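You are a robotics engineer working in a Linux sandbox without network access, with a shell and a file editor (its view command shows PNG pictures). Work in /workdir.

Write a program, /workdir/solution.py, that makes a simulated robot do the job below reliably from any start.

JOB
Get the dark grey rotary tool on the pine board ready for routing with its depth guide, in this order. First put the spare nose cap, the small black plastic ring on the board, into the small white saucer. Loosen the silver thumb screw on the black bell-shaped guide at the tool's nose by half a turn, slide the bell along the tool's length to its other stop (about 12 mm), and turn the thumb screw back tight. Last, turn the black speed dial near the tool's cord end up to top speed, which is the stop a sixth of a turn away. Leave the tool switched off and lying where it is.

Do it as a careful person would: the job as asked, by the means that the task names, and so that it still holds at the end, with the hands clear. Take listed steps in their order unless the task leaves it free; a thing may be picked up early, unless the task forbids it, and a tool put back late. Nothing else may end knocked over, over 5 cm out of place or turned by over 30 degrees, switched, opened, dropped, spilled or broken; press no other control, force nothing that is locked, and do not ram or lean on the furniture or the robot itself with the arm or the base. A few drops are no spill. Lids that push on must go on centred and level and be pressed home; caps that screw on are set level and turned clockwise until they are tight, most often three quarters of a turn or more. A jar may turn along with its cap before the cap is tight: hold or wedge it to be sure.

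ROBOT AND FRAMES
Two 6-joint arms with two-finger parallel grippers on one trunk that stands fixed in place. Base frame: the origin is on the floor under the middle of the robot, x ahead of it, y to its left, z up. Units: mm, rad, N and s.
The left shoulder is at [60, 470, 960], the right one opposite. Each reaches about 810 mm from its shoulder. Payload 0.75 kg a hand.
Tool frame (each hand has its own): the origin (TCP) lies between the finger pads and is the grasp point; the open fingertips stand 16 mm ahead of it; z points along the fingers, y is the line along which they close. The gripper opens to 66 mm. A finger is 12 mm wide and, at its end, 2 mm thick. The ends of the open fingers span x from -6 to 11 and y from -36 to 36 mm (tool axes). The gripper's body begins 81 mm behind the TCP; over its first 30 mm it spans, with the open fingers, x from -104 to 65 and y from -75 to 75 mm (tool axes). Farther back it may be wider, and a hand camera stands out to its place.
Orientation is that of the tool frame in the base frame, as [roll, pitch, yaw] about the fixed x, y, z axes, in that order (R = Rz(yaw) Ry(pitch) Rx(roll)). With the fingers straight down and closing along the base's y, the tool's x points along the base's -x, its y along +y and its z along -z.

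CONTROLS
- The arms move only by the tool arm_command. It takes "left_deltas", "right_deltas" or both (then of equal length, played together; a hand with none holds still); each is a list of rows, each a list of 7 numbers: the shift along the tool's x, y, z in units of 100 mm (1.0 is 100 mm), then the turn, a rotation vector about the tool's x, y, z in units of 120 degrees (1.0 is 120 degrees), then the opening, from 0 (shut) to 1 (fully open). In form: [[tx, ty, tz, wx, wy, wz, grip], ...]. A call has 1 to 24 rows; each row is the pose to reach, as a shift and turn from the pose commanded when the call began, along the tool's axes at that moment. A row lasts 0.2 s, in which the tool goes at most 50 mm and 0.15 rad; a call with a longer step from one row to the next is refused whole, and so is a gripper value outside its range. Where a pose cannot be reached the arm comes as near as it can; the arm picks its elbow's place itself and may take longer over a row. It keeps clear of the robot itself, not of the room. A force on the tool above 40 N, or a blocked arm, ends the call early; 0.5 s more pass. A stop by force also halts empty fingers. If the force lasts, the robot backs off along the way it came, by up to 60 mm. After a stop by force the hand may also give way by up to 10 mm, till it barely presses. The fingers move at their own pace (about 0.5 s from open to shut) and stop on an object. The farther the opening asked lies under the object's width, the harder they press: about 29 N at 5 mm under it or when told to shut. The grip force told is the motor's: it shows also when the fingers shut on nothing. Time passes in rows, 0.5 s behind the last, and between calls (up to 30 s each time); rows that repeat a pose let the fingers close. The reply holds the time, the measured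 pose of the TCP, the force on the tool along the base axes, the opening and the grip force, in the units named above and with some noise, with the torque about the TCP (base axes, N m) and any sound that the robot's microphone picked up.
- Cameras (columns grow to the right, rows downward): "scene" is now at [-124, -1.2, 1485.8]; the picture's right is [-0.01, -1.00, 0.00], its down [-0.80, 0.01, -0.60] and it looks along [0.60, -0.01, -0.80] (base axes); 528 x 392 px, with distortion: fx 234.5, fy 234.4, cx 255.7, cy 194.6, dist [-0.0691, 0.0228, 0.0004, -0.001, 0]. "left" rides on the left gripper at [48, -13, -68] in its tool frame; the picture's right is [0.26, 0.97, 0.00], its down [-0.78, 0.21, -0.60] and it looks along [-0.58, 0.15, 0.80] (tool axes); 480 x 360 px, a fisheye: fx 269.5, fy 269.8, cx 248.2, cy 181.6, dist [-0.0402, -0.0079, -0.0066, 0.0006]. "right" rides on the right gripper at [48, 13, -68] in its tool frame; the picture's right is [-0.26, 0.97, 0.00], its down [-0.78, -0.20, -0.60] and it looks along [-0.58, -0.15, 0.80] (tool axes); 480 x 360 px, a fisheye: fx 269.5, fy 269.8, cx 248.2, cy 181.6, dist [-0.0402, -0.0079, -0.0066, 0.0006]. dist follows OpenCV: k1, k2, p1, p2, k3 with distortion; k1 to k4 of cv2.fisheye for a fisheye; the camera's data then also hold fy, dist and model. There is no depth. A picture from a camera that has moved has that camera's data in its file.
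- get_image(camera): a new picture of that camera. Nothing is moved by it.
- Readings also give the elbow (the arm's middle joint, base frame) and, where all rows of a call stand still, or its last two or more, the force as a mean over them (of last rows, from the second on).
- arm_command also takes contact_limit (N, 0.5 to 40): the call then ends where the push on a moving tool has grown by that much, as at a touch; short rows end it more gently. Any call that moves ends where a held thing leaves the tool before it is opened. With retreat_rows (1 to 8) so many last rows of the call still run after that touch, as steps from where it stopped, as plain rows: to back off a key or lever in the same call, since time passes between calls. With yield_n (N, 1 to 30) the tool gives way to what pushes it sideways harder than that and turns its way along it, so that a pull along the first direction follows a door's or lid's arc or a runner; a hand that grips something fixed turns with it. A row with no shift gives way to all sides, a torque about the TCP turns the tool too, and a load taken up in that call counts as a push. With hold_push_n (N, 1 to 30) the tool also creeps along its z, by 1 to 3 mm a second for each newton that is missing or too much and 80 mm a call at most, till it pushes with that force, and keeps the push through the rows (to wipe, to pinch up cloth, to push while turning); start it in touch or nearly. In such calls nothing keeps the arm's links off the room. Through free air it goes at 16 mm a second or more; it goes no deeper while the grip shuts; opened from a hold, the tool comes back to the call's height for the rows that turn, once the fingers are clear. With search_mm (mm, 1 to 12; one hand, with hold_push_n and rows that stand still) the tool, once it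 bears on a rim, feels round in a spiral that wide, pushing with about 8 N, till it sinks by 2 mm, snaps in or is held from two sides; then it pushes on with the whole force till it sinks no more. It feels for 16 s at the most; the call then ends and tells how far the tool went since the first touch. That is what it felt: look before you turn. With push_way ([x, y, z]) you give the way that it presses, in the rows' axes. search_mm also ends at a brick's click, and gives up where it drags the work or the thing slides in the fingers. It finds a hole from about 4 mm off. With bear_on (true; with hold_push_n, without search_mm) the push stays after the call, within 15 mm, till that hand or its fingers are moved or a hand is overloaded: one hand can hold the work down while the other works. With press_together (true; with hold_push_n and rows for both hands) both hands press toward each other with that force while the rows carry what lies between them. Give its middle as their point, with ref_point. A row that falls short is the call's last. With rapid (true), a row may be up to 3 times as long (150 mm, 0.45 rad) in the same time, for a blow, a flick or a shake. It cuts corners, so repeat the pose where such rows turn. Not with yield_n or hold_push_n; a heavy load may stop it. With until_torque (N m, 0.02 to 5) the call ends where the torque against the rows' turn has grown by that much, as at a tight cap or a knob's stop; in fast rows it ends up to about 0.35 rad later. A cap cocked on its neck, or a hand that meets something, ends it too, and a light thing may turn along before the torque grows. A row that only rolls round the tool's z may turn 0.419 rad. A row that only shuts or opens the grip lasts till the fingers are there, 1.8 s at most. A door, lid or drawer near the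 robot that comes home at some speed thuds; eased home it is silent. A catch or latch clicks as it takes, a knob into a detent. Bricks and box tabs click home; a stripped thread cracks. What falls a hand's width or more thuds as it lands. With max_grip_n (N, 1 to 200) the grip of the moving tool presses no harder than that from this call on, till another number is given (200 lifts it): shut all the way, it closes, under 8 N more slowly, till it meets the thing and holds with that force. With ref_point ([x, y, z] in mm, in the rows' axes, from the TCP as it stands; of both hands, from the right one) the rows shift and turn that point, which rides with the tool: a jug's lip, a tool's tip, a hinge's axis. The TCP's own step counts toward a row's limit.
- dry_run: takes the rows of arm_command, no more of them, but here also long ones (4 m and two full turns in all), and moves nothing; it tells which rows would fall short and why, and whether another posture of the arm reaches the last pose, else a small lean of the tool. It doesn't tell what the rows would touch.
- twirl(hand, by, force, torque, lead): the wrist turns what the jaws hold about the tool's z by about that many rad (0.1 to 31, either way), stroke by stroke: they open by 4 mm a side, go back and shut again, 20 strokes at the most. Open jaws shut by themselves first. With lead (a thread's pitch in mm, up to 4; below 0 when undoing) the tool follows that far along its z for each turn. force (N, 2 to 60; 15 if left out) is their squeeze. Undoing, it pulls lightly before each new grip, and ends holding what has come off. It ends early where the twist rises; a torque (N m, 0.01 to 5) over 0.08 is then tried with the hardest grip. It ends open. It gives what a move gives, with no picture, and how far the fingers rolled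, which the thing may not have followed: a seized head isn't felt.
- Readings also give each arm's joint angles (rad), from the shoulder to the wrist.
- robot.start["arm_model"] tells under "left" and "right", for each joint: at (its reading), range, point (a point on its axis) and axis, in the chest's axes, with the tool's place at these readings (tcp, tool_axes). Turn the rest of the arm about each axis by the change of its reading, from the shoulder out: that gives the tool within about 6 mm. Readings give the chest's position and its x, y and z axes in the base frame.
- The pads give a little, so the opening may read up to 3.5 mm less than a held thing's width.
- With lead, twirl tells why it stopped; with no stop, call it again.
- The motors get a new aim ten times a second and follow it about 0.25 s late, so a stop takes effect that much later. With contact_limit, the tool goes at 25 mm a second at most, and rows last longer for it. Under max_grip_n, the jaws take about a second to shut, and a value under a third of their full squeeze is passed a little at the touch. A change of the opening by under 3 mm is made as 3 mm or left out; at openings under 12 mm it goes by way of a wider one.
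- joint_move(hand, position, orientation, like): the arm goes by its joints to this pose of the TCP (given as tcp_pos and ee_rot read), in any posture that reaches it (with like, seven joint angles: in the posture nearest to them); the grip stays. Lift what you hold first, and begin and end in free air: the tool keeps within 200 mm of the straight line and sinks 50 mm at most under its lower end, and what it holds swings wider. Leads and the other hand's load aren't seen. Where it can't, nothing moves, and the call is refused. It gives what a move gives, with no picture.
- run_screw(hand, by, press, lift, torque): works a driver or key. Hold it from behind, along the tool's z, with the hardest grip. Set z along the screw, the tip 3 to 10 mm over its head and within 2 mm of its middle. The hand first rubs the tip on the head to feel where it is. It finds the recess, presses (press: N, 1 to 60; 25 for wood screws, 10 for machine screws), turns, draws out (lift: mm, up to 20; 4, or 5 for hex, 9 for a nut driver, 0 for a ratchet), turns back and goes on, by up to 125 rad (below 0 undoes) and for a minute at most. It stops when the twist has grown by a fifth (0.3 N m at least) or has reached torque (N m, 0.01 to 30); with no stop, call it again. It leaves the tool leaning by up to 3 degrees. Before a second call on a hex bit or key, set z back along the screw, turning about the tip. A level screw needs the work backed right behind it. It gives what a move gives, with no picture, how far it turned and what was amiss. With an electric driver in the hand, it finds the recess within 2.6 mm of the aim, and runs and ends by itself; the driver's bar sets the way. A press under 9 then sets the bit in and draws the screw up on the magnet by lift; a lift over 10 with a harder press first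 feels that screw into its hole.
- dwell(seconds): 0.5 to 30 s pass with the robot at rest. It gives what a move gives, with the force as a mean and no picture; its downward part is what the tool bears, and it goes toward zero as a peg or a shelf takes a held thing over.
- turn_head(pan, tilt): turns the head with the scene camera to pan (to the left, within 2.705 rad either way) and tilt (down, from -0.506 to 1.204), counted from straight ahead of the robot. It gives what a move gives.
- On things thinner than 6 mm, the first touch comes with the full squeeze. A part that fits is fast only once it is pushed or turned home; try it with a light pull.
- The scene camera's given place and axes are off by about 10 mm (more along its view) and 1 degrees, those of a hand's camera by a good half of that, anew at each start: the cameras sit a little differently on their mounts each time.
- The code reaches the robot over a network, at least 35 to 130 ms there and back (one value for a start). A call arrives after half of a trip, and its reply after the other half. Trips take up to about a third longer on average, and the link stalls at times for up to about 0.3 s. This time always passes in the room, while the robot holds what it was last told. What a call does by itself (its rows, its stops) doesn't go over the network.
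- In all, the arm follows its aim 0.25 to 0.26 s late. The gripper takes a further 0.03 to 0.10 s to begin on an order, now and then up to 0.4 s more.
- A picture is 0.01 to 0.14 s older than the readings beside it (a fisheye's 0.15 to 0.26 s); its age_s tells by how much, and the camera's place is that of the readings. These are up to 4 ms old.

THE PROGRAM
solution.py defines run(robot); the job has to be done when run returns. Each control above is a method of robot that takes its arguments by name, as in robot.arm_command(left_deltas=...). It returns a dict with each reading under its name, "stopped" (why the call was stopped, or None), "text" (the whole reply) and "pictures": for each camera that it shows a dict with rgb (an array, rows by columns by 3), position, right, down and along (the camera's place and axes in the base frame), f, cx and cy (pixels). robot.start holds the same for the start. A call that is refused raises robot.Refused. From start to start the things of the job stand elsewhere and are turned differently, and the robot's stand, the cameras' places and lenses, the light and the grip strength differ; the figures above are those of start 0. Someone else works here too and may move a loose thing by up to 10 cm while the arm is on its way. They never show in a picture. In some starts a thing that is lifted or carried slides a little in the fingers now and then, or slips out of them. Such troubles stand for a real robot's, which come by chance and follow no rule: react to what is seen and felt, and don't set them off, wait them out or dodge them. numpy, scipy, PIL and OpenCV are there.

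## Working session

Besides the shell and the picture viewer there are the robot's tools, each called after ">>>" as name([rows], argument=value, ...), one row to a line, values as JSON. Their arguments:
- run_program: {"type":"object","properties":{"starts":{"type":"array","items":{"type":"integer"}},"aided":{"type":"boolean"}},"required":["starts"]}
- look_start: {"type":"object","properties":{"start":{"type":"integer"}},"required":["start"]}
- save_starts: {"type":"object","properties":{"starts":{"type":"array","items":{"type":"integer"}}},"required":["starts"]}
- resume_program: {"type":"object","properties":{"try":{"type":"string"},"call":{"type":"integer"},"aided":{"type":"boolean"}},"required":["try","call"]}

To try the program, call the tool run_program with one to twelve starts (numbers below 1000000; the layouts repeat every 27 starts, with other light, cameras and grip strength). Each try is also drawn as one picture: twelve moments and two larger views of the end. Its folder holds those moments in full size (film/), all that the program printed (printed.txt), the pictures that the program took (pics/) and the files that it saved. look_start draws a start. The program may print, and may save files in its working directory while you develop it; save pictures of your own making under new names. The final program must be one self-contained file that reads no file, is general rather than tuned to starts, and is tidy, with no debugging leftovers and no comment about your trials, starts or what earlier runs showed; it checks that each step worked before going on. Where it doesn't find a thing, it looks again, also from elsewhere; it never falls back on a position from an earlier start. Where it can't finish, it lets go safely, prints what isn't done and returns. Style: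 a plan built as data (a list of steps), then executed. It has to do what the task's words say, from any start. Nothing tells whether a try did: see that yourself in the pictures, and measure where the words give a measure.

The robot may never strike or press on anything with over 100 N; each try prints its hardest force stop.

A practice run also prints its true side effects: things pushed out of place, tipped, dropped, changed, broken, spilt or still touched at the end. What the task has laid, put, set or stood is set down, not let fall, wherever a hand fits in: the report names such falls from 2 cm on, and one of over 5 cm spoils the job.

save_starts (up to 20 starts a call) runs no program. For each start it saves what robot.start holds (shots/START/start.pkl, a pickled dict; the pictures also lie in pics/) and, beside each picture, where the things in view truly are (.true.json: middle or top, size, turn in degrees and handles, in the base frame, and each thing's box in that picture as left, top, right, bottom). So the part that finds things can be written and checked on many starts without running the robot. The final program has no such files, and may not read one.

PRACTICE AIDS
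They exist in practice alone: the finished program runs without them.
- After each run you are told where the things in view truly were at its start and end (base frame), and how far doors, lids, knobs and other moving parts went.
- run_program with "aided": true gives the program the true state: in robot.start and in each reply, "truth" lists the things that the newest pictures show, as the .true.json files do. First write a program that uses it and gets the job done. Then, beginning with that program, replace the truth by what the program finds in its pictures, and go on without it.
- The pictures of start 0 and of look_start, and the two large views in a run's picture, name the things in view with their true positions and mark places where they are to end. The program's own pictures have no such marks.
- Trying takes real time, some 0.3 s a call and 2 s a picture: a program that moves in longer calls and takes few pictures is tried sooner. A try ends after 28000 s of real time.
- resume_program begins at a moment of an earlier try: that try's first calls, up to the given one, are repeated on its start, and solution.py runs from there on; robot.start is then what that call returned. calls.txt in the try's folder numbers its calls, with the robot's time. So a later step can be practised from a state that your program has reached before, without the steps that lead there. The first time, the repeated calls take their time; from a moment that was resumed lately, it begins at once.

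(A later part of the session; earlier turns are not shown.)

>>> run_program(starts=[132,133,134,135,136,137,138,139])

```text
start 132: the program ran to its end; ended at 503 s after 242 calls; force stops 0; side effects: none; picture: runs/033_start132/film.png
truly, at the start (base frame, mm): nose cap middle [515.0, -26.0, 786.0], turned 90.0 degrees; oil saucer middle [353.0, 198.0, 794.0], turned -163.0 degrees; depth guide thumb screw middle [460.0, 77.0, 838.0], turned to 0.0 degrees (shut 0.0, open 180.0); depth guide bell middle [460.0, 60.0, 812.0], slid to -0.0 (shut 0.0, open 12.0); rotary tool speed dial middle [460.0, 223.0, 835.0], turned to 120.0 degrees (shut 0.0, open 180.0); rotary tool power switch middle [460.0, 189.0, 834.0], slid to 0.0 (shut 0.0, open 13.0); rotary tool middle [460.0, 186.0, 805.0], turned -180.0 degrees; shaft lock button middle [460.0, 106.0, 825.0], slid to -0.0 (shut 0.0, open 3.0); depth guide middle [460.0, 79.0, 808.0], turned -180.0 degrees; pine board middle [437.0, 133.0, 769.0], turned 104.0 degrees; collet wrench middle [410.0, -37.0, 780.0], turned 99.0 degrees; spiral cutting bit middle [459.0, -8.0, 780.0], turned 163.0 degrees; disc grinding stone middle [478.0, -34.0, 785.0], turned -74.0 degrees; polishing compound block middle [690.0, 350.0, 771.0], turned 96.0 degrees
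truly, at the end (base frame, mm): nose cap middle [351.0, 204.0, 794.0], turned 144.0 degrees; oil saucer middle [349.0, 195.0, 794.0], turned -164.0 degrees; depth guide bell middle [461.0, 50.0, 812.0], slid to 12.0 (shut 0.0, open 12.0); rotary tool speed dial middle [458.0, 224.0, 836.0], turned to 180.0 degrees (shut 0.0, open 180.0); rotary tool middle [458.0, 187.0, 806.0], turned -179.0 degrees; shaft lock button middle [460.0, 108.0, 825.0], slid to -0.0 (shut 0.0, open 3.0); pine board middle [437.0, 133.0, 769.0], turned 104.0 degrees; depth guide middle [460.0, 81.0, 808.0], turned -179.0 degrees; rotary tool plug middle [685.0, -500.0, 808.0], turned 90.0 degrees; sanding drum middle [700.0, -410.0, 786.0], turned 90.0 degrees; felt polishing bob middle [700.0, -346.0, 785.0], turned 90.0 degrees
truly, parts that move: depth guide thumb screw turns from 0 (shut) to 180 (open) degrees: 0 at the start, 0 to 180 on the way, 0.7 at the end; depth guide bell slides from 0 (shut) to 12 (open) mm: -0 at the start, -0 to 12 on the way, 12 at the end; rotary tool speed dial turns from 0 (shut) to 180 (open) degrees: 120 at the start, 119.9 to 180 on the way, 180 at the end; rotary tool power switch slides from 0 (shut) to 13 (open) mm: 0 at the start, 0 to 0 on the way, -0 at the end; shaft lock button slides from 0 (shut) to 3 (open) mm: -0 at the start, -0 to -0 on the way, -0 at the end; collet nut turns from 0 (shut) to 180 (open) degrees: 0 at the start, 0 to 0 on the way, 0 at the end; rotary tool spindle turns from 0 (shut) to 360 (open) degrees: 0 at the start, 0 to 0 on the way, 0 at the end
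All steps are done.

start 133: the program ran to its end; ended at 516 s after 247 calls; force stops 0; side effects: none; picture: runs/033_start133/film.png
truly, at the start (base frame, mm): nose cap middle [565.0, -76.0, 786.0], turned 90.0 degrees; oil saucer middle [406.0, 86.0, 794.0], turned -106.0 degrees; depth guide bell middle [510.0, 11.0, 812.0], slid to -0.0 (shut 0.0, open 12.0); rotary tool speed dial middle [510.0, 173.0, 835.0], turned to 120.0 degrees (shut 0.0, open 180.0); rotary tool power switch middle [510.0, 139.0, 834.0], slid to 0.0 (shut 0.0, open 13.0); collet wrench middle [460.0, -87.0, 780.0], turned 99.0 degrees; rotary tool middle [510.0, 136.0, 805.0], turned -180.0 degrees; pine board middle [487.0, 83.0, 769.0], turned 104.0 degrees; depth guide middle [510.0, 29.0, 808.0], turned -180.0 degrees; spiral cutting bit middle [509.0, -58.0, 780.0], turned 163.0 degrees; disc grinding stone middle [528.0, -84.0, 785.0], turned -74.0 degrees
truly, at the end (base frame, mm): nose cap middle [407.0, 89.0, 794.0], turned 126.0 degrees; oil saucer middle [406.0, 86.0, 794.0], turned -106.0 degrees; depth guide thumb screw middle [505.0, 12.0, 838.0], turned to 0.9 degrees (shut 0.0, open 180.0); depth guide bell middle [504.0, -5.0, 812.0], slid to 12.0 (shut 0.0, open 12.0); rotary tool speed dial middle [507.0, 169.0, 836.0], turned to 180.0 degrees (shut 0.0, open 180.0); rotary tool power switch middle [507.0, 135.0, 835.0], slid to -0.0 (shut 0.0, open 13.0); rotary tool middle [506.0, 133.0, 806.0], turned 179.0 degrees; collet wrench middle [460.0, -87.0, 780.0], turned 99.0 degrees; shaft lock button middle [505.0, 53.0, 825.0], slid to -0.0 (shut 0.0, open 3.0); pine board middle [487.0, 83.0, 769.0], turned 104.0 degrees
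truly, parts that move: depth guide bell slides from 0 (shut) to 12 (open) mm: -0 at the start, -0 to 12 on the way, 12 at the end; rotary tool speed dial turns from 0 (shut) to 180 (open) degrees: 120 at the start, 119.9 to 180 on the way, 180 at the end; rotary tool power switch slides from 0 (shut) to 13 (open) mm: 0 at the start, 0 to 0 on the way, -0 at the end; depth guide thumb screw turns from 0 (shut) to 180 (open) degrees: 0 at the start, 0 to 180 on the way, 0.9 at the end; shaft lock button slides from 0 (shut) to 3 (open) mm: -0 at the start, -0 to -0 on the way, -0 at the end; collet nut turns from 0 (shut) to 180 (open) degrees: 0 at the start, 0 to 0 on the way, 0 at the end; rotary tool spindle turns from 0 (shut) to 360 (open) degrees: 0 at the start, 0 to 0 on the way, -0 at the end
All steps are done.

start 134: the program ran to its end; ended at 486 s after 241 calls; force stops 0; side effects: none; picture: runs/033_start134/film.png
truly, at the start (base frame, mm): nose cap middle [565.0, -76.0, 786.0], turned 90.0 degrees; oil saucer middle [423.0, 54.0, 794.0], turned -77.0 degrees; depth guide bell middle [510.0, 10.0, 812.0], slid to -0.0 (shut 0.0, open 12.0); rotary tool speed dial middle [510.0, 173.0, 835.0], turned to 120.0 degrees (shut 0.0, open 180.0); rotary tool power switch middle [510.0, 139.0, 834.0], slid to 0.0 (shut 0.0, open 13.0); rotary tool middle [510.0, 136.0, 805.0], turned -180.0 degrees; depth guide middle [510.0, 29.0, 808.0], turned -180.0 degrees; pine board middle [487.0, 83.0, 769.0], turned 104.0 degrees
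truly, at the end (base frame, mm): nose cap middle [425.0, 55.0, 794.0], turned 115.0 degrees; oil saucer middle [423.0, 54.0, 794.0], turned -77.0 degrees; depth guide thumb screw middle [510.0, 14.0, 838.0], turned to 0.1 degrees (shut 0.0, open 180.0); depth guide bell middle [510.0, -2.0, 812.0], slid to 12.0 (shut 0.0, open 12.0); rotary tool speed dial middle [510.0, 172.0, 836.0], turned to 180.0 degrees (shut 0.0, open 180.0); rotary tool middle [510.0, 135.0, 806.0], turned -180.0 degrees; collet wrench middle [460.0, -87.0, 780.0], turned 99.0 degrees; shaft lock button middle [510.0, 56.0, 825.0], slid to -0.0 (shut 0.0, open 3.0); pine board middle [487.0, 82.0, 769.0], turned 104.0 degrees
truly, parts that move: depth guide bell slides from 0 (shut) to 12 (open) mm: -0 at the start, -0 to 12 on the way, 12 at the end; rotary tool speed dial turns from 0 (shut) to 180 (open) degrees: 120 at the start, 119.8 to 180 on the way, 180 at the end; rotary tool power switch slides from 0 (shut) to 13 (open) mm: 0 at the start, 0 to 0 on the way, -0 at the end; depth guide thumb screw turns from 0 (shut) to 180 (open) degrees: 0 at the start, 0 to 180 on the way, 0.1 at the end; shaft lock button slides from 0 (shut) to 3 (open) mm: -0 at the start, -0 to -0 on the way, -0 at the end; collet nut turns from 0 (shut) to 180 (open) degrees: 0 at the start, 0 to 0 on the way, 0 at the end; rotary tool spindle turns from 0 (shut) to 360 (open) degrees: 0 at the start, 0 to 0 on the way, -0 at the end
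All steps are done.

start 135: the program ran to its end; ended at 482 s after 240 calls; force stops 0; side effects: none; picture: runs/033_start135/film.png
truly, at the start (base frame, mm): nose cap middle [565.0, -76.0, 786.0], turned 90.0 degrees; oil saucer middle [411.0, 71.0, 794.0], turned -180.0 degrees; depth guide bell middle [510.0, 10.0, 812.0], slid to -0.0 (shut 0.0, open 12.0); rotary tool speed dial middle [510.0, 173.0, 835.0], turned to 120.0 degrees (shut 0.0, open 180.0); rotary tool power switch middle [510.0, 139.0, 834.0], slid to 0.0 (shut 0.0, open 13.0); rotary tool middle [510.0, 136.0, 805.0], turned -180.0 degrees; pine board middle [487.0, 83.0, 769.0], turned 104.0 degrees; depth guide middle [510.0, 29.0, 808.0], turned -180.0 degrees; collet wrench middle [460.0, -87.0, 780.0], turned 99.0 degrees; spiral cutting bit middle [509.0, -58.0, 780.0], turned 163.0 degrees; disc grinding stone middle [528.0, -84.0, 785.0], turned -74.0 degrees; polishing compound block middle [740.0, 300.0, 771.0], turned 96.0 degrees
truly, at the end (base frame, mm): nose cap middle [411.0, 75.0, 794.0], turned 117.0 degrees; oil saucer middle [411.0, 71.0, 794.0], turned -180.0 degrees; depth guide bell middle [507.0, -2.0, 812.0], slid to 12.0 (shut 0.0, open 12.0); rotary tool speed dial middle [508.0, 172.0, 836.0], turned to 180.0 degrees (shut 0.0, open 180.0); rotary tool middle [508.0, 135.0, 806.0], turned 180.0 degrees; collet wrench middle [460.0, -87.0, 780.0], turned 99.0 degrees; shaft lock button middle [507.0, 56.0, 825.0], slid to -0.0 (shut 0.0, open 3.0); pine board middle [487.0, 83.0, 769.0], turned 104.0 degrees
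truly, parts that move: depth guide bell slides from 0 (shut) to 12 (open) mm: -0 at the start, -0 to 12 on the way, 12 at the end; rotary tool speed dial turns from 0 (shut) to 180 (open) degrees: 120 at the start, 120 to 180 on the way, 180 at the end; rotary tool power switch slides from 0 (shut) to 13 (open) mm: 0 at the start, 0 to 0 on the way, -0 at the end; depth guide thumb screw turns from 0 (shut) to 180 (open) degrees: 0 at the start, 0 to 180 on the way, 0.1 at the end; shaft lock button slides from 0 (shut) to 3 (open) mm: -0 at the start, -0 to -0 on the way, -0 at the end; collet nut turns from 0 (shut) to 180 (open) degrees: 0 at the start, 0 to 0 on the way, 0 at the end; rotary tool spindle turns from 0 (shut) to 360 (open) degrees: 0 at the start, 0 to 0 on the way, 0 at the end
All steps are done.

start 136: the program ran to its end; ended at 493 s after 249 calls; force stops 0; side effects: none; picture: runs/033_start136/film.png
truly, at the start (base frame, mm): nose cap middle [515.0, -26.0, 786.0], turned 90.0 degrees; oil saucer middle [348.0, 194.0, 794.0], turned 69.0 degrees; depth guide thumb screw middle [460.0, 77.0, 838.0], turned to 0.0 degrees (shut 0.0, open 180.0); depth guide bell middle [460.0, 60.0, 812.0], slid to -0.0 (shut 0.0, open 12.0); rotary tool speed dial middle [460.0, 223.0, 835.0], turned to 120.0 degrees (shut 0.0, open 180.0); collet wrench middle [410.0, -37.0, 780.0], turned 99.0 degrees; spiral cutting bit middle [459.0, -8.0, 780.0], turned 163.0 degrees; disc grinding stone middle [478.0, -34.0, 785.0], turned -74.0 degrees; rotary tool power switch middle [460.0, 189.0, 834.0], slid to 0.0 (shut 0.0, open 13.0); depth guide middle [460.0, 79.0, 808.0], turned -180.0 degrees; rotary tool middle [460.0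, 186.0, 805.0], turned -180.0 degrees; pine board middle [437.0, 133.0, 769.0], turned 104.0 degrees
truly, at the end (base frame, mm): nose cap middle [354.0, 197.0, 794.0], turned 131.0 degrees; oil saucer middle [348.0, 187.0, 794.0], turned 69.0 degrees; depth guide bell middle [454.0, 47.0, 812.0], slid to 12.0 (shut 0.0, open 12.0); rotary tool speed dial middle [458.0, 221.0, 836.0], turned to 180.0 degrees (shut 0.0, open 180.0); rotary tool middle [457.0, 185.0, 806.0], turned 179.0 degrees; shaft lock button middle [455.0, 105.0, 825.0], slid to -0.0 (shut 0.0, open 3.0); pine board middle [437.0, 132.0, 769.0], turned 104.0 degrees; depth guide middle [455.0, 78.0, 808.0], turned 179.0 degrees; rotary tool plug middle [685.0, -500.0, 808.0], turned 90.0 degrees; sanding drum middle [700.0, -410.0, 786.0], turned 90.0 degrees; felt polishing bob middle [700.0, -346.0, 785.0], turned 90.0 degrees
truly, parts that move: depth guide thumb screw turns from 0 (shut) to 180 (open) degrees: 0 at the start, 0 to 180 on the way, 1.3 at the end; depth guide bell slides from 0 (shut) to 12 (open) mm: -0 at the start, -0 to 12 on the way, 12 at the end; rotary tool speed dial turns from 0 (shut) to 180 (open) degrees: 120 at the start, 120 to 180 on the way, 180 at the end; rotary tool power switch slides from 0 (shut) to 13 (open) mm: 0 at the start, 0 to 0 on the way, -0 at the end; shaft lock button slides from 0 (shut) to 3 (open) mm: -0 at the start, -0 to -0 on the way, -0 at the end; collet nut turns from 0 (shut) to 180 (open) degrees: 0 at the start, 0 to 0 on the way, 0 at the end; rotary tool spindle turns from 0 (shut) to 360 (open) degrees: 0 at the start, 0 to 0 on the way, -0 at the end
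All steps are done.

start 137: the program ran to its end; ended at 487 s after 244 calls; force stops 0; side effects: none; picture: runs/033_start137/film.png
truly, at the start (base frame, mm): nose cap middle [565.0, -126.0, 786.0], turned 90.0 degrees; oil saucer middle [405.0, 92.0, 794.0], turned 151.0 degrees; depth guide thumb screw middle [510.0, -23.0, 838.0], turned to 0.0 degrees (shut 0.0, open 180.0); depth guide bell middle [510.0, -40.0, 812.0], slid to -0.0 (shut 0.0, open 12.0); rotary tool speed dial middle [510.0, 123.0, 835.0], turned to 120.0 degrees (shut 0.0, open 180.0); collet wrench middle [460.0, -137.0, 780.0], turned 99.0 degrees; rotary tool power switch middle [510.0, 89.0, 834.0], slid to 0.0 (shut 0.0, open 13.0); depth guide middle [510.0, -21.0, 808.0], turned -180.0 degrees; rotary tool middle [510.0, 86.0, 805.0], turned -180.0 degrees; spiral cutting bit middle [509.0, -108.0, 780.0], turned 163.0 degrees; disc grinding stone middle [528.0, -134.0, 785.0], turned -74.0 degrees; pine board middle [487.0, 33.0, 769.0], turned 104.0 degrees
truly, at the end (base frame, mm): nose cap middle [411.0, 93.0, 794.0], turned 111.0 degrees; oil saucer middle [406.0, 90.0, 794.0], turned 147.0 degrees; depth guide bell middle [519.0, -52.0, 812.0], slid to 12.0 (shut 0.0, open 12.0); rotary tool speed dial middle [506.0, 122.0, 836.0], turned to 180.0 degrees (shut 0.0, open 180.0); collet wrench middle [460.0, -137.0, 780.0], turned 99.0 degrees; disc grinding stone middle [528.0, -134.0, 785.0], turned -74.0 degrees; spiral cutting bit middle [509.0, -108.0, 780.0], turned 163.0 degrees; rotary tool middle [509.0, 85.0, 806.0], turned -175.0 degrees
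truly, parts that move: depth guide thumb screw turns from 0 (shut) to 180 (open) degrees: 0 at the start, 0 to 180 on the way, 0 at the end; depth guide bell slides from 0 (shut) to 12 (open) mm: -0 at the start, -0 to 12 on the way, 12 at the end; rotary tool speed dial turns from 0 (shut) to 180 (open) degrees: 120 at the start, 119.8 to 180 on the way, 180 at the end; rotary tool power switch slides from 0 (shut) to 13 (open) mm: 0 at the start, 0 to 0 on the way, -0 at the end; shaft lock button slides from 0 (shut) to 3 (open) mm: -0 at the start, -0 to -0 on the way, -0 at the end; collet nut turns from 0 (shut) to 180 (open) degrees: 0 at the start, 0 to 0 on the way, 0 at the end; rotary tool spindle turns from 0 (shut) to 360 (open) degrees: 0 at the start, 0 to 0 on the way, -0 at the end
All steps are done.

start 138: the program ran to its end; ended at 491 s after 242 calls; force stops 0; side effects: none; picture: runs/033_start138/film.png
truly, at the start (base frame, mm): nose cap middle [565.0, -76.0, 786.0], turned 90.0 degrees; oil saucer middle [439.0, -60.0, 795.0], turned 169.0 degrees; depth guide thumb screw middle [510.0, 27.0, 838.0], turned to 0.0 degrees (shut 0.0, open 180.0); depth guide bell middle [510.0, 10.0, 812.0], slid to -0.0 (shut 0.0, open 12.0); rotary tool speed dial middle [510.0, 173.0, 835.0], turned to 120.0 degrees (shut 0.0, open 180.0); rotary tool power switch middle [510.0, 139.0, 834.0], slid to 0.0 (shut 0.0, open 13.0); rotary tool middle [510.0, 136.0, 805.0], turned -180.0 degrees; depth guide middle [510.0, 29.0, 808.0], turned -180.0 degrees; spiral cutting bit middle [509.0, -58.0, 780.0], turned 163.0 degrees; pine board middle [487.0, 83.0, 769.0], turned 104.0 degrees; disc grinding stone middle [528.0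, -84.0, 785.0], turned -74.0 degrees
truly, at the end (base frame, mm): nose cap middle [439.0, -58.0, 795.0], turned 116.0 degrees; oil saucer middle [438.0, -59.0, 795.0], turned 170.0 degrees; depth guide bell middle [499.0, -2.0, 812.0], slid to 12.0 (shut 0.0, open 12.0); rotary tool speed dial middle [507.0, 172.0, 835.0], turned to 180.0 degrees (shut 0.0, open 180.0); rotary tool middle [505.0, 135.0, 805.0], turned 177.0 degrees; shaft lock button middle [501.0, 55.0, 825.0], slid to -0.0 (shut 0.0, open 3.0); pine board middle [487.0, 82.0, 769.0], turned 104.0 degrees
truly, parts that move: depth guide thumb screw turns from 0 (shut) to 180 (open) degrees: 0 at the start, 0 to 180 on the way, 0.7 at the end; depth guide bell slides from 0 (shut) to 12 (open) mm: -0 at the start, -0 to 12 on the way, 12 at the end; rotary tool speed dial turns from 0 (shut) to 180 (open) degrees: 120 at the start, 120 to 180 on the way, 180 at the end; rotary tool power switch slides from 0 (shut) to 13 (open) mm: 0 at the start, 0 to 0 on the way, -0 at the end; shaft lock button slides from 0 (shut) to 3 (open) mm: -0 at the start, -0 to -0 on the way, -0 at the end; collet nut turns from 0 (shut) to 180 (open) degrees: 0 at the start, 0 to 0 on the way, 0 at the end; rotary tool spindle turns from 0 (shut) to 360 (open) degrees: 0 at the start, 0 to 0 on the way, 0 at the end
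All steps are done.

start 139: the program ran to its end; ended at 504 s after 243 calls; force stops 0; side effects: none; picture: runs/033_start139/film.png
truly, at the start (base frame, mm): nose cap middle [565.0, -76.0, 786.0], turned 90.0 degrees; oil saucer middle [411.0, 139.0, 794.0], turned -1.0 degrees; depth guide bell middle [510.0, 10.0, 812.0], slid to -0.0 (shut 0.0, open 12.0); rotary tool speed dial middle [510.0, 173.0, 835.0], turned to 120.0 degrees (shut 0.0, open 180.0); collet wrench middle [460.0, -87.0, 780.0], turned 99.0 degrees; spiral cutting bit middle [509.0, -58.0, 780.0], turned 163.0 degrees; depth guide middle [510.0, 29.0, 808.0], turned -180.0 degrees; rotary tool power switch middle [510.0, 139.0, 834.0], slid to 0.0 (shut 0.0, open 13.0); disc grinding stone middle [528.0, -84.0, 785.0], turned -74.0 degrees; rotary tool middle [510.0, 136.0, 805.0], turned -180.0 degrees; pine board middle [487.0, 83.0, 769.0], turned 104.0 degrees
truly, at the end (base frame, mm): nose cap middle [418.0, 139.0, 794.0], turned 111.0 degrees; oil saucer middle [412.0, 134.0, 794.0], turned -4.0 degrees; depth guide bell middle [509.0, -3.0, 812.0], slid to 12.0 (shut 0.0, open 12.0); rotary tool speed dial middle [508.0, 171.0, 836.0], turned to 180.0 degrees (shut 0.0, open 180.0); rotary tool middle [509.0, 134.0, 806.0], turned -180.0 degrees; collet wrench middle [460.0, -87.0, 780.0], turned 99.0 degrees; shaft lock button middle [509.0, 55.0, 825.0], slid to -0.0 (shut 0.0, open 3.0); pine board middle [487.0, 83.0, 769.0], turned 104.0 degrees
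truly, parts that move: depth guide bell slides from 0 (shut) to 12 (open) mm: -0 at the start, -0 to 12 on the way, 12 at the end; rotary tool speed dial turns from 0 (shut) to 180 (open) degrees: 120 at the start, 120 to 180 on the way, 180 at the end; rotary tool power switch slides from 0 (shut) to 13 (open) mm: 0 at the start, 0 to 0 on the way, -0 at the end; depth guide thumb screw turns from 0 (shut) to 180 (open) degrees: 0 at the start, 0 to 180 on the way, 0 at the end; shaft lock button slides from 0 (shut) to 3 (open) mm: -0 at the start, -0 to -0 on the way, -0 at the end; collet nut turns from 0 (shut) to 180 (open) degrees: 0 at the start, 0 to 0 on the way, 0 at the end; rotary tool spindle turns from 0 (shut) to 360 (open) degrees: 0 at the start, 0 to 0 on the way, -0 at the end
All steps are done.
```

>>> run_program(starts=[140,141,142,143,144,145,146])

```text
start 140: the program ran to its end; ended at 490 s after 237 calls; force stops 0; side effects: none; picture: runs/034_start140/film.png
truly, at the start (base frame, mm): nose cap middle [515.0, -76.0, 786.0], turned 90.0 degrees; oil saucer middle [369.0, 29.0, 794.0], turned 174.0 degrees; depth guide thumb screw middle [460.0, 27.0, 838.0], turned to 0.0 degrees (shut 0.0, open 180.0); depth guide bell middle [460.0, 10.0, 812.0], slid to -0.0 (shut 0.0, open 12.0); rotary tool speed dial middle [460.0, 173.0, 835.0], turned to 120.0 degrees (shut 0.0, open 180.0); rotary tool power switch middle [460.0, 139.0, 834.0], slid to 0.0 (shut 0.0, open 13.0); collet wrench middle [410.0, -87.0, 780.0], turned 99.0 degrees; rotary tool middle [460.0, 136.0, 805.0], turned -180.0 degrees; depth guide middle [460.0, 29.0, 808.0], turned -180.0 degrees; spiral cutting bit middle [459.0, -58.0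, 780.0], turned 163.0 degrees; disc grinding stone middle [478.0, -84.0, 785.0], turned -74.0 degrees; pine board middle [437.0, 83.0, 769.0], turned 104.0 degrees
truly, at the end (base frame, mm): nose cap middle [371.0, 30.0, 794.0], turned 122.0 degrees; oil saucer middle [369.0, 29.0, 794.0], turned 174.0 degrees; depth guide bell middle [452.0, -2.0, 812.0], slid to 12.0 (shut 0.0, open 12.0); rotary tool speed dial middle [458.0, 173.0, 836.0], turned to 180.0 degrees (shut 0.0, open 180.0); rotary tool middle [457.0, 136.0, 806.0], turned 178.0 degrees; collet wrench middle [410.0, -87.0, 780.0], turned 99.0 degrees; pine board middle [437.0, 83.0, 769.0], turned 104.0 degrees
truly, parts that move: depth guide thumb screw turns from 0 (shut) to 180 (open) degrees: 0 at the start, 0 to 180 on the way, 1.2 at the end; depth guide bell slides from 0 (shut) to 12 (open) mm: -0 at the start, -0 to 12 on the way, 12 at the end; rotary tool speed dial turns from 0 (shut) to 180 (open) degrees: 120 at the start, 119.7 to 180 on the way, 180 at the end; rotary tool power switch slides from 0 (shut) to 13 (open) mm: 0 at the start, 0 to 0 on the way, 0 at the end; shaft lock button slides from 0 (shut) to 3 (open) mm: -0 at the start, -0 to -0 on the way, -0 at the end; collet nut turns from 0 (shut) to 180 (open) degrees: 0 at the start, 0 to 0 on the way, 0 at the end; rotary tool spindle turns from 0 (shut) to 360 (open) degrees: 0 at the start, 0 to 0 on the way, -0 at the end
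All steps are done.

start 141: the program ran to its end; ended at 491 s after 242 calls; force stops 0; side effects: none; picture: runs/034_start141/film.png
truly, at the start (base frame, mm): nose cap middle [565.0, -126.0, 786.0], turned 90.0 degrees; oil saucer middle [413.0, 2.0, 794.0], turned -166.0 degrees; depth guide thumb screw middle [510.0, -23.0, 838.0], turned to 0.0 degrees (shut 0.0, open 180.0); depth guide bell middle [510.0, -40.0, 812.0], slid to -0.0 (shut 0.0, open 12.0); rotary tool speed dial middle [510.0, 123.0, 835.0], turned to 120.0 degrees (shut 0.0, open 180.0); rotary tool power switch middle [510.0, 89.0, 834.0], slid to 0.0 (shut 0.0, open 13.0); rotary tool middle [510.0, 86.0, 805.0], turned -180.0 degrees; depth guide middle [510.0, -21.0, 808.0], turned -180.0 degrees; pine board middle [487.0, 33.0, 769.0], turned 104.0 degrees; collet wrench middle [460.0, -137.0, 780.0], turned 99.0 degrees; disc grinding stone middle [528.0, -134.0, 785.0], turned -74.0 degrees
truly, at the end (base frame, mm): nose cap middle [414.0, 4.0, 794.0], turned 120.0 degrees; oil saucer middle [413.0, 2.0, 794.0], turned -166.0 degrees; depth guide bell middle [511.0, -51.0, 812.0], slid to 12.0 (shut 0.0, open 12.0); rotary tool speed dial middle [506.0, 123.0, 836.0], turned to 180.0 degrees (shut 0.0, open 180.0); collet wrench middle [460.0, -137.0, 780.0], turned 99.0 degrees; rotary tool middle [507.0, 86.0, 806.0], turned -178.0 degrees; spiral cutting bit middle [509.0, -108.0, 780.0], turned 163.0 degrees
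truly, parts that move: depth guide thumb screw turns from 0 (shut) to 180 (open) degrees: 0 at the start, 0 to 180 on the way, 0 at the end; depth guide bell slides from 0 (shut) to 12 (open) mm: -0 at the start, -0 to 12 on the way, 12 at the end; rotary tool speed dial turns from 0 (shut) to 180 (open) degrees: 120 at the start, 118.5 to 180 on the way, 180 at the end; rotary tool power switch slides from 0 (shut) to 13 (open) mm: 0 at the start, 0 to 0 on the way, 0 at the end; shaft lock button slides from 0 (shut) to 3 (open) mm: -0 at the start, -0 to -0 on the way, -0 at the end; collet nut turns from 0 (shut) to 180 (open) degrees: 0 at the start, 0 to 0 on the way, 0 at the end; rotary tool spindle turns from 0 (shut) to 360 (open) degrees: 0 at the start, 0 to 0 on the way, -0 at the end
All steps are done.

start 142: the program ran to its end; ended at 504 s after 249 calls; force stops 0; side effects: none; picture: runs/034_start142/film.png
truly, at the start (base frame, mm): nose cap middle [565.0, -26.0, 786.0], turned 90.0 degrees; oil saucer middle [444.0, 16.0, 794.0], turned -2.0 degrees; depth guide bell middle [510.0, 60.0, 812.0], slid to -0.0 (shut 0.0, open 12.0); rotary tool speed dial middle [510.0, 223.0, 835.0], turned to 120.0 degrees (shut 0.0, open 180.0); rotary tool power switch middle [510.0, 189.0, 834.0], slid to 0.0 (shut 0.0, open 13.0); collet wrench middle [460.0, -37.0, 780.0], turned 99.0 degrees; rotary tool middle [510.0, 186.0, 805.0], turned -180.0 degrees; spiral cutting bit middle [509.0, -8.0, 780.0], turned 163.0 degrees; depth guide middle [510.0, 79.0, 808.0], turned -180.0 degrees; pine board middle [487.0, 133.0, 769.0], turned 104.0 degrees; disc grinding stone middle [528.0, -34.0, 785.0], turned -74.0 degrees
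truly, at the end (base frame, mm): nose cap middle [444.0, 14.0, 794.0], turned 108.0 degrees; oil saucer middle [439.0, 12.0, 794.0], turned -4.0 degrees; depth guide bell middle [510.0, 45.0, 812.0], slid to 12.0 (shut 0.0, open 12.0); rotary tool speed dial middle [507.0, 220.0, 836.0], turned to 180.0 degrees (shut 0.0, open 180.0); rotary tool middle [508.0, 183.0, 806.0], turned -179.0 degrees; shaft lock button middle [509.0, 103.0, 825.0], slid to -0.0 (shut 0.0, open 3.0); pine board middle [487.0, 132.0, 769.0], turned 104.0 degrees; depth guide middle [510.0, 76.0, 808.0], turned -179.0 degrees
truly, parts that move: depth guide bell slides from 0 (shut) to 12 (open) mm: -0 at the start, -0 to 12 on the way, 12 at the end; rotary tool speed dial turns from 0 (shut) to 180 (open) degrees: 120 at the start, 120 to 180 on the way, 180 at the end; rotary tool power switch slides from 0 (shut) to 13 (open) mm: 0 at the start, 0 to 0 on the way, -0 at the end; depth guide thumb screw turns from 0 (shut) to 180 (open) degrees: 0 at the start, 0 to 180 on the way, 0 at the end; shaft lock button slides from 0 (shut) to 3 (open) mm: -0 at the start, -0 to -0 on the way, -0 at the end; collet nut turns from 0 (shut) to 180 (open) degrees: 0 at the start, 0 to 0 on the way, 0 at the end; rotary tool spindle turns from 0 (shut) to 360 (open) degrees: 0 at the start, 0 to 0 on the way, 0 at the end
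All steps are done.

start 143: the program ran to its end; ended at 517 s after 243 calls; force stops 0; side effects: none; picture: runs/034_start143/film.png
truly, at the start (base frame, mm): nose cap middle [565.0, -126.0, 786.0], turned 90.0 degrees; oil saucer middle [425.0, -4.0, 794.0], turned -94.0 degrees; depth guide bell middle [510.0, -39.0, 812.0], slid to -0.0 (shut 0.0, open 12.0); rotary tool speed dial middle [510.0, 123.0, 835.0], turned to 120.0 degrees (shut 0.0, open 180.0); rotary tool power switch middle [510.0, 89.0, 834.0], slid to 0.0 (shut 0.0, open 13.0); rotary tool middle [510.0, 86.0, 805.0], turned -180.0 degrees; pine board middle [487.0, 33.0, 769.0], turned 104.0 degrees; depth guide middle [510.0, -21.0, 808.0], turned -180.0 degrees; collet wrench middle [460.0, -137.0, 780.0], turned 99.0 degrees
truly, at the end (base frame, mm): nose cap middle [425.0, -1.0, 794.0], turned 116.0 degrees; oil saucer middle [425.0, -3.0, 794.0], turned -94.0 degrees; depth guide thumb screw middle [508.0, -38.0, 838.0], turned to 0.0 degrees (shut 0.0, open 180.0); depth guide bell middle [508.0, -54.0, 812.0], slid to 12.0 (shut 0.0, open 12.0); rotary tool speed dial middle [508.0, 120.0, 836.0], turned to 180.0 degrees (shut 0.0, open 180.0); collet wrench middle [460.0, -137.0, 780.0], turned 99.0 degrees; spiral cutting bit middle [509.0, -109.0, 780.0], turned 163.0 degrees; rotary tool middle [508.0, 83.0, 806.0], turned -180.0 degrees
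truly, parts that move: depth guide bell slides from 0 (shut) to 12 (open) mm: -0 at the start, -0 to 12 on the way, 12 at the end; rotary tool speed dial turns from 0 (shut) to 180 (open) degrees: 120 at the start, 119.4 to 180 on the way, 180 at the end; rotary tool power switch slides from 0 (shut) to 13 (open) mm: 0 at the start, 0 to 0 on the way, -0 at the end; depth guide thumb screw turns from 0 (shut) to 180 (open) degrees: 0 at the start, 0 to 180 on the way, 0 at the end; shaft lock button slides from 0 (shut) to 3 (open) mm: -0 at the start, -0 to -0 on the way, -0 at the end; collet nut turns from 0 (shut) to 180 (open) degrees: 0 at the start, 0 to 0 on the way, 0 at the end; rotary tool spindle turns from 0 (shut) to 360 (open) degrees: 0 at the start, 0 to 0 on the way, -0 at the end
All steps are done.

start 144: the program ran to its end; ended at 510 s after 257 calls; force stops 0; side effects: none; picture: runs/034_start144/film.png
truly, at the start (base frame, mm): nose cap middle [565.0, -76.0, 786.0], turned 90.0 degrees; oil saucer middle [395.0, 152.0, 794.0], turned 156.0 degrees; depth guide bell middle [510.0, 11.0, 812.0], slid to -0.0 (shut 0.0, open 12.0); rotary tool speed dial middle [510.0, 173.0, 835.0], turned to 120.0 degrees (shut 0.0, open 180.0); rotary tool power switch middle [510.0, 139.0, 834.0], slid to 0.0 (shut 0.0, open 13.0); rotary tool middle [510.0, 136.0, 805.0], turned -180.0 degrees; pine board middle [487.0, 83.0, 769.0], turned 104.0 degrees; depth guide middle [510.0, 29.0, 808.0], turned -180.0 degrees; collet wrench middle [460.0, -87.0, 780.0], turned 99.0 degrees; spiral cutting bit middle [509.0, -58.0, 780.0], turned 163.0 degrees; disc grinding stone middle [528.0, -84.0, 785.0], turned -74.0 degrees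; polishing compound block middle [740.0, 300.0, 771.0], turned 96.0 degrees
truly, at the end (base frame, mm): nose cap middle [395.0, 157.0, 794.0], turned 127.0 degrees; oil saucer middle [394.0, 152.0, 794.0], turned 158.0 degrees; depth guide bell middle [496.0, -1.0, 812.0], slid to 12.0 (shut 0.0, open 12.0); rotary tool speed dial middle [508.0, 172.0, 836.0], turned to 180.0 degrees (shut 0.0, open 180.0); rotary tool middle [505.0, 136.0, 806.0], turned 176.0 degrees; collet wrench middle [460.0, -87.0, 780.0], turned 99.0 degrees; shaft lock button middle [500.0, 56.0, 825.0], slid to -0.0 (shut 0.0, open 3.0); pine board middle [487.0, 83.0, 769.0], turned 104.0 degrees
truly, parts that move: depth guide bell slides from 0 (shut) to 12 (open) mm: -0 at the start, -0 to 12 on the way, 12 at the end; rotary tool speed dial turns from 0 (shut) to 180 (open) degrees: 120 at the start, 120 to 180 on the way, 180 at the end; rotary tool power switch slides from 0 (shut) to 13 (open) mm: 0 at the start, 0 to 0 on the way, -0 at the end; depth guide thumb screw turns from 0 (shut) to 180 (open) degrees: 0 at the start, 0 to 180 on the way, 0.8 at the end; shaft lock button slides from 0 (shut) to 3 (open) mm: -0 at the start, -0 to -0 on the way, -0 at the end; collet nut turns from 0 (shut) to 180 (open) degrees: 0 at the start, 0 to 0 on the way, 0 at the end; rotary tool spindle turns from 0 (shut) to 360 (open) degrees: 0 at the start, 0 to 0 on the way, -0 at the end
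All steps are done.

start 145: the program ran to its end; ended at 529 s after 259 calls; force stops 0; side effects: none; picture: runs/034_start145/film.png
truly, at the start (base frame, mm): nose cap middle [565.0, -26.0, 786.0], turned 90.0 degrees; oil saucer middle [424.0, 107.0, 794.0], turned 174.0 degrees; depth guide thumb screw middle [510.0, 77.0, 838.0], turned to 0.0 degrees (shut 0.0, open 180.0); depth guide bell middle [510.0, 60.0, 812.0], slid to -0.0 (shut 0.0, open 12.0); rotary tool speed dial middle [510.0, 223.0, 835.0], turned to 120.0 degrees (shut 0.0, open 180.0); rotary tool power switch middle [510.0, 189.0, 834.0], slid to 0.0 (shut 0.0, open 13.0); rotary tool middle [510.0, 186.0, 805.0], turned -180.0 degrees; depth guide middle [510.0, 79.0, 808.0], turned -180.0 degrees; pine board middle [487.0, 133.0, 769.0], turned 104.0 degrees; collet wrench middle [460.0, -37.0, 780.0], turned 99.0 degrees; spiral cutting bit middle [509.0, -8.0, 780.0], turned 163.0 degrees; disc grinding stone middle [528.0, -34.0, 785.0], turned -74.0 degrees; rotary tool plug middle [735.0, -500.0, 808.0], turned 90.0 degrees
truly, at the end (base frame, mm): nose cap middle [427.0, 107.0, 794.0], turned 129.0 degrees; oil saucer middle [424.0, 104.0, 794.0], turned 175.0 degrees; depth guide thumb screw middle [518.0, 63.0, 838.0], turned to 0.1 degrees (shut 0.0, open 180.0); depth guide bell middle [519.0, 47.0, 812.0], slid to 12.0 (shut 0.0, open 12.0); rotary tool speed dial middle [507.0, 221.0, 836.0], turned to 180.0 degrees (shut 0.0, open 180.0); rotary tool power switch middle [509.0, 187.0, 835.0], slid to -0.0 (shut 0.0, open 13.0); rotary tool middle [509.0, 184.0, 806.0], turned -176.0 degrees; shaft lock button middle [515.0, 105.0,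 825.0], slid to -0.0 (shut 0.0, open 3.0); pine board middle [487.0, 132.0, 769.0], turned 104.0 degrees; depth guide middle [517.0, 78.0, 808.0], turned -176.0 degrees
truly, parts that move: depth guide thumb screw turns from 0 (shut) to 180 (open) degrees: 0 at the start, 0 to 180 on the way, 0.1 at the end; depth guide bell slides from 0 (shut) to 12 (open) mm: -0 at the start, -0 to 12 on the way, 12 at the end; rotary tool speed dial turns from 0 (shut) to 180 (open) degrees: 120 at the start, 119.9 to 180 on the way, 180 at the end; rotary tool power switch slides from 0 (shut) to 13 (open) mm: 0 at the start, 0 to 0 on the way, -0 at the end; shaft lock button slides from 0 (shut) to 3 (open) mm: -0 at the start, -0 to -0 on the way, -0 at the end; collet nut turns from 0 (shut) to 180 (open) degrees: 0 at the start, 0 to 0 on the way, 0 at the end; rotary tool spindle turns from 0 (shut) to 360 (open) degrees: 0 at the start, 0 to 0 on the way, -0 at the end
All steps are done.

start 146: the program ran to its end; ended at 490 s after 240 calls; force stops 0; side effects: none; picture: runs/034_start146/film.png
truly, at the start (base frame, mm): nose cap middle [565.0, -76.0, 786.0], turned 90.0 degrees; oil saucer middle [413.0, 90.0, 794.0], turned -139.0 degrees; depth guide bell middle [510.0, 10.0, 812.0], slid to -0.0 (shut 0.0, open 12.0); rotary tool speed dial middle [510.0, 173.0, 835.0], turned to 120.0 degrees (shut 0.0, open 180.0); rotary tool power switch middle [510.0, 139.0, 834.0], slid to 0.0 (shut 0.0, open 13.0); rotary tool middle [510.0, 136.0, 805.0], turned -180.0 degrees; pine board middle [487.0, 83.0, 769.0], turned 104.0 degrees; depth guide middle [510.0, 29.0, 808.0], turned -180.0 degrees; spiral cutting bit middle [509.0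, -58.0, 780.0], turned 163.0 degrees; rotary tool plug middle [735.0, -550.0, 808.0], turned 90.0 degrees; collet wrench middle [460.0, -87.0, 780.0], turned 99.0 degrees; disc grinding stone middle [528.0, -84.0, 785.0], turned -74.0 degrees
truly, at the end (base frame, mm): nose cap middle [417.0, 90.0, 794.0], turned 112.0 degrees; oil saucer middle [414.0, 88.0, 794.0], turned -143.0 degrees; depth guide bell middle [513.0, -2.0, 812.0], slid to 12.0 (shut 0.0, open 12.0); rotary tool speed dial middle [508.0, 172.0, 836.0], turned to 180.0 degrees (shut 0.0, open 180.0); rotary tool middle [509.0, 135.0, 806.0], turned -178.0 degrees; collet wrench middle [460.0, -87.0, 780.0], turned 99.0 degrees; shaft lock button middle [511.0, 56.0, 825.0], slid to -0.0 (shut 0.0, open 3.0); pine board middle [487.0, 82.0, 769.0], turned 104.0 degrees
truly, parts that move: depth guide bell slides from 0 (shut) to 12 (open) mm: -0 at the start, -0 to 12 on the way, 12 at the end; rotary tool speed dial turns from 0 (shut) to 180 (open) degrees: 120 at the start, 120 to 180 on the way, 180 at the end; rotary tool power switch slides from 0 (shut) to 13 (open) mm: 0 at the start, 0 to 0 on the way, -0 at the end; depth guide thumb screw turns from 0 (shut) to 180 (open) degrees: 0 at the start, 0 to 180 on the way, 0 at the end; shaft lock button slides from 0 (shut) to 3 (open) mm: -0 at the start, -0 to -0 on the way, -0 at the end; collet nut turns from 0 (shut) to 180 (open) degrees: 0 at the start, 0 to 0 on the way, 0 at the end; rotary tool spindle turns from 0 (shut) to 360 (open) degrees: 0 at the start, 0 to 0 on the way, -0 at the end
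All steps are done.
```

```bash
cd /workdir && cmp solution.py sol_final32.py && echo same; grep -nE "open\(|pickle|truth|import |print\(|TODO|debug|start [0-9]|trial" solution.py; cat runs/03[234]_*/printed.txt | grep -v '^$' | sort | uniq -c
python3 - <<'E'
import glob,cv2,numpy as np
rows=[]
for r in ('runs/034_start142','runs/033_start137'):
    p=sorted(glob.glob(r+'/pics/*.png')); L=[f for f in p if f.endswith('left.png')]; R=[f for f in p if f.endswith('right.png')]
    rows.append(np.hstack([cv2.imread(f) for f in (R[3],R[-1],L[-1])]))
cv2.imwrite('v/final_check.png',np.vstack(rows))
E
```

```text
same
7:from collections import Counter, namedtuple
8:from contextlib import suppress
10:import cv2
11:import numpy as np
12:from scipy.optimize import brentq
13:from scipy.spatial.transform import Rotation
1400:            print(f"Could not {step.name}: {trouble}.")
1408:    print("Not done: " + "; ".join(step.name for step in todo) if todo else "All steps are done.")
     27 All steps are done.
```

View /workdir/v/final_check.png

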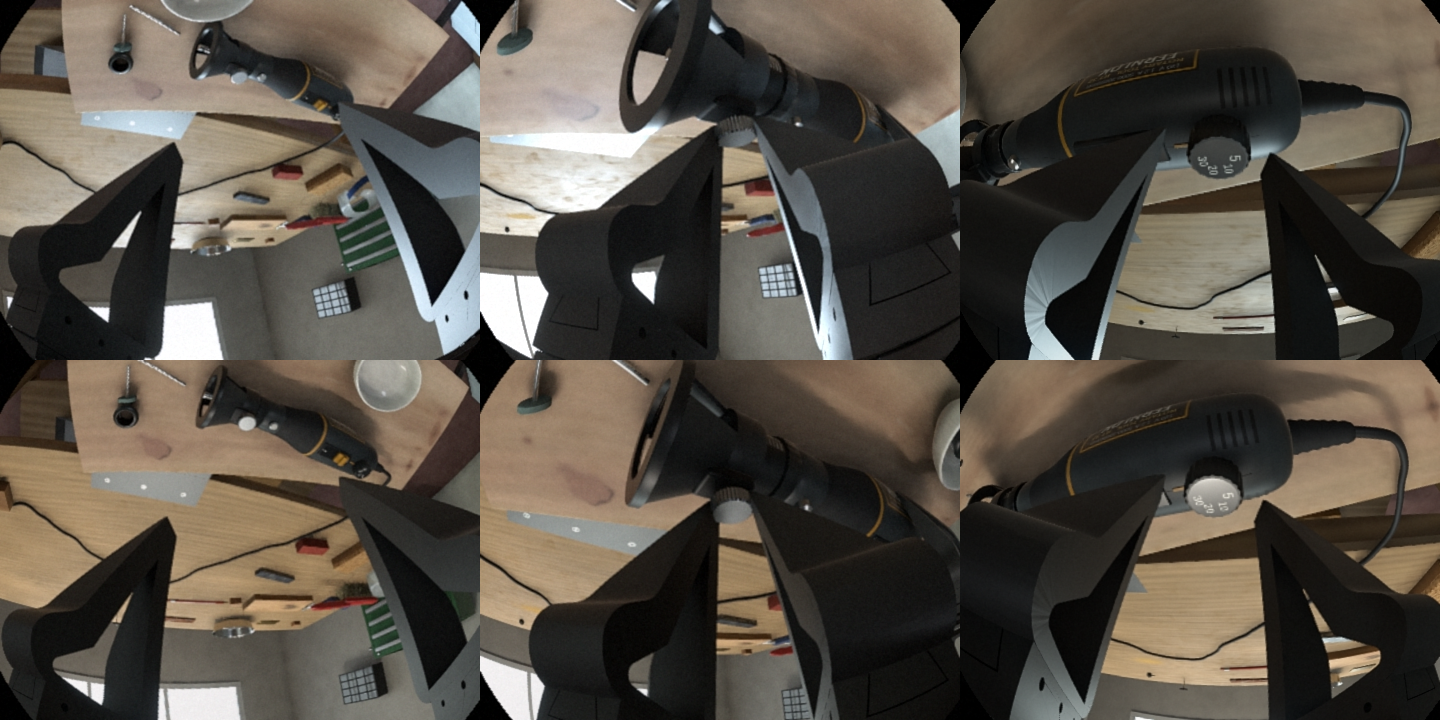

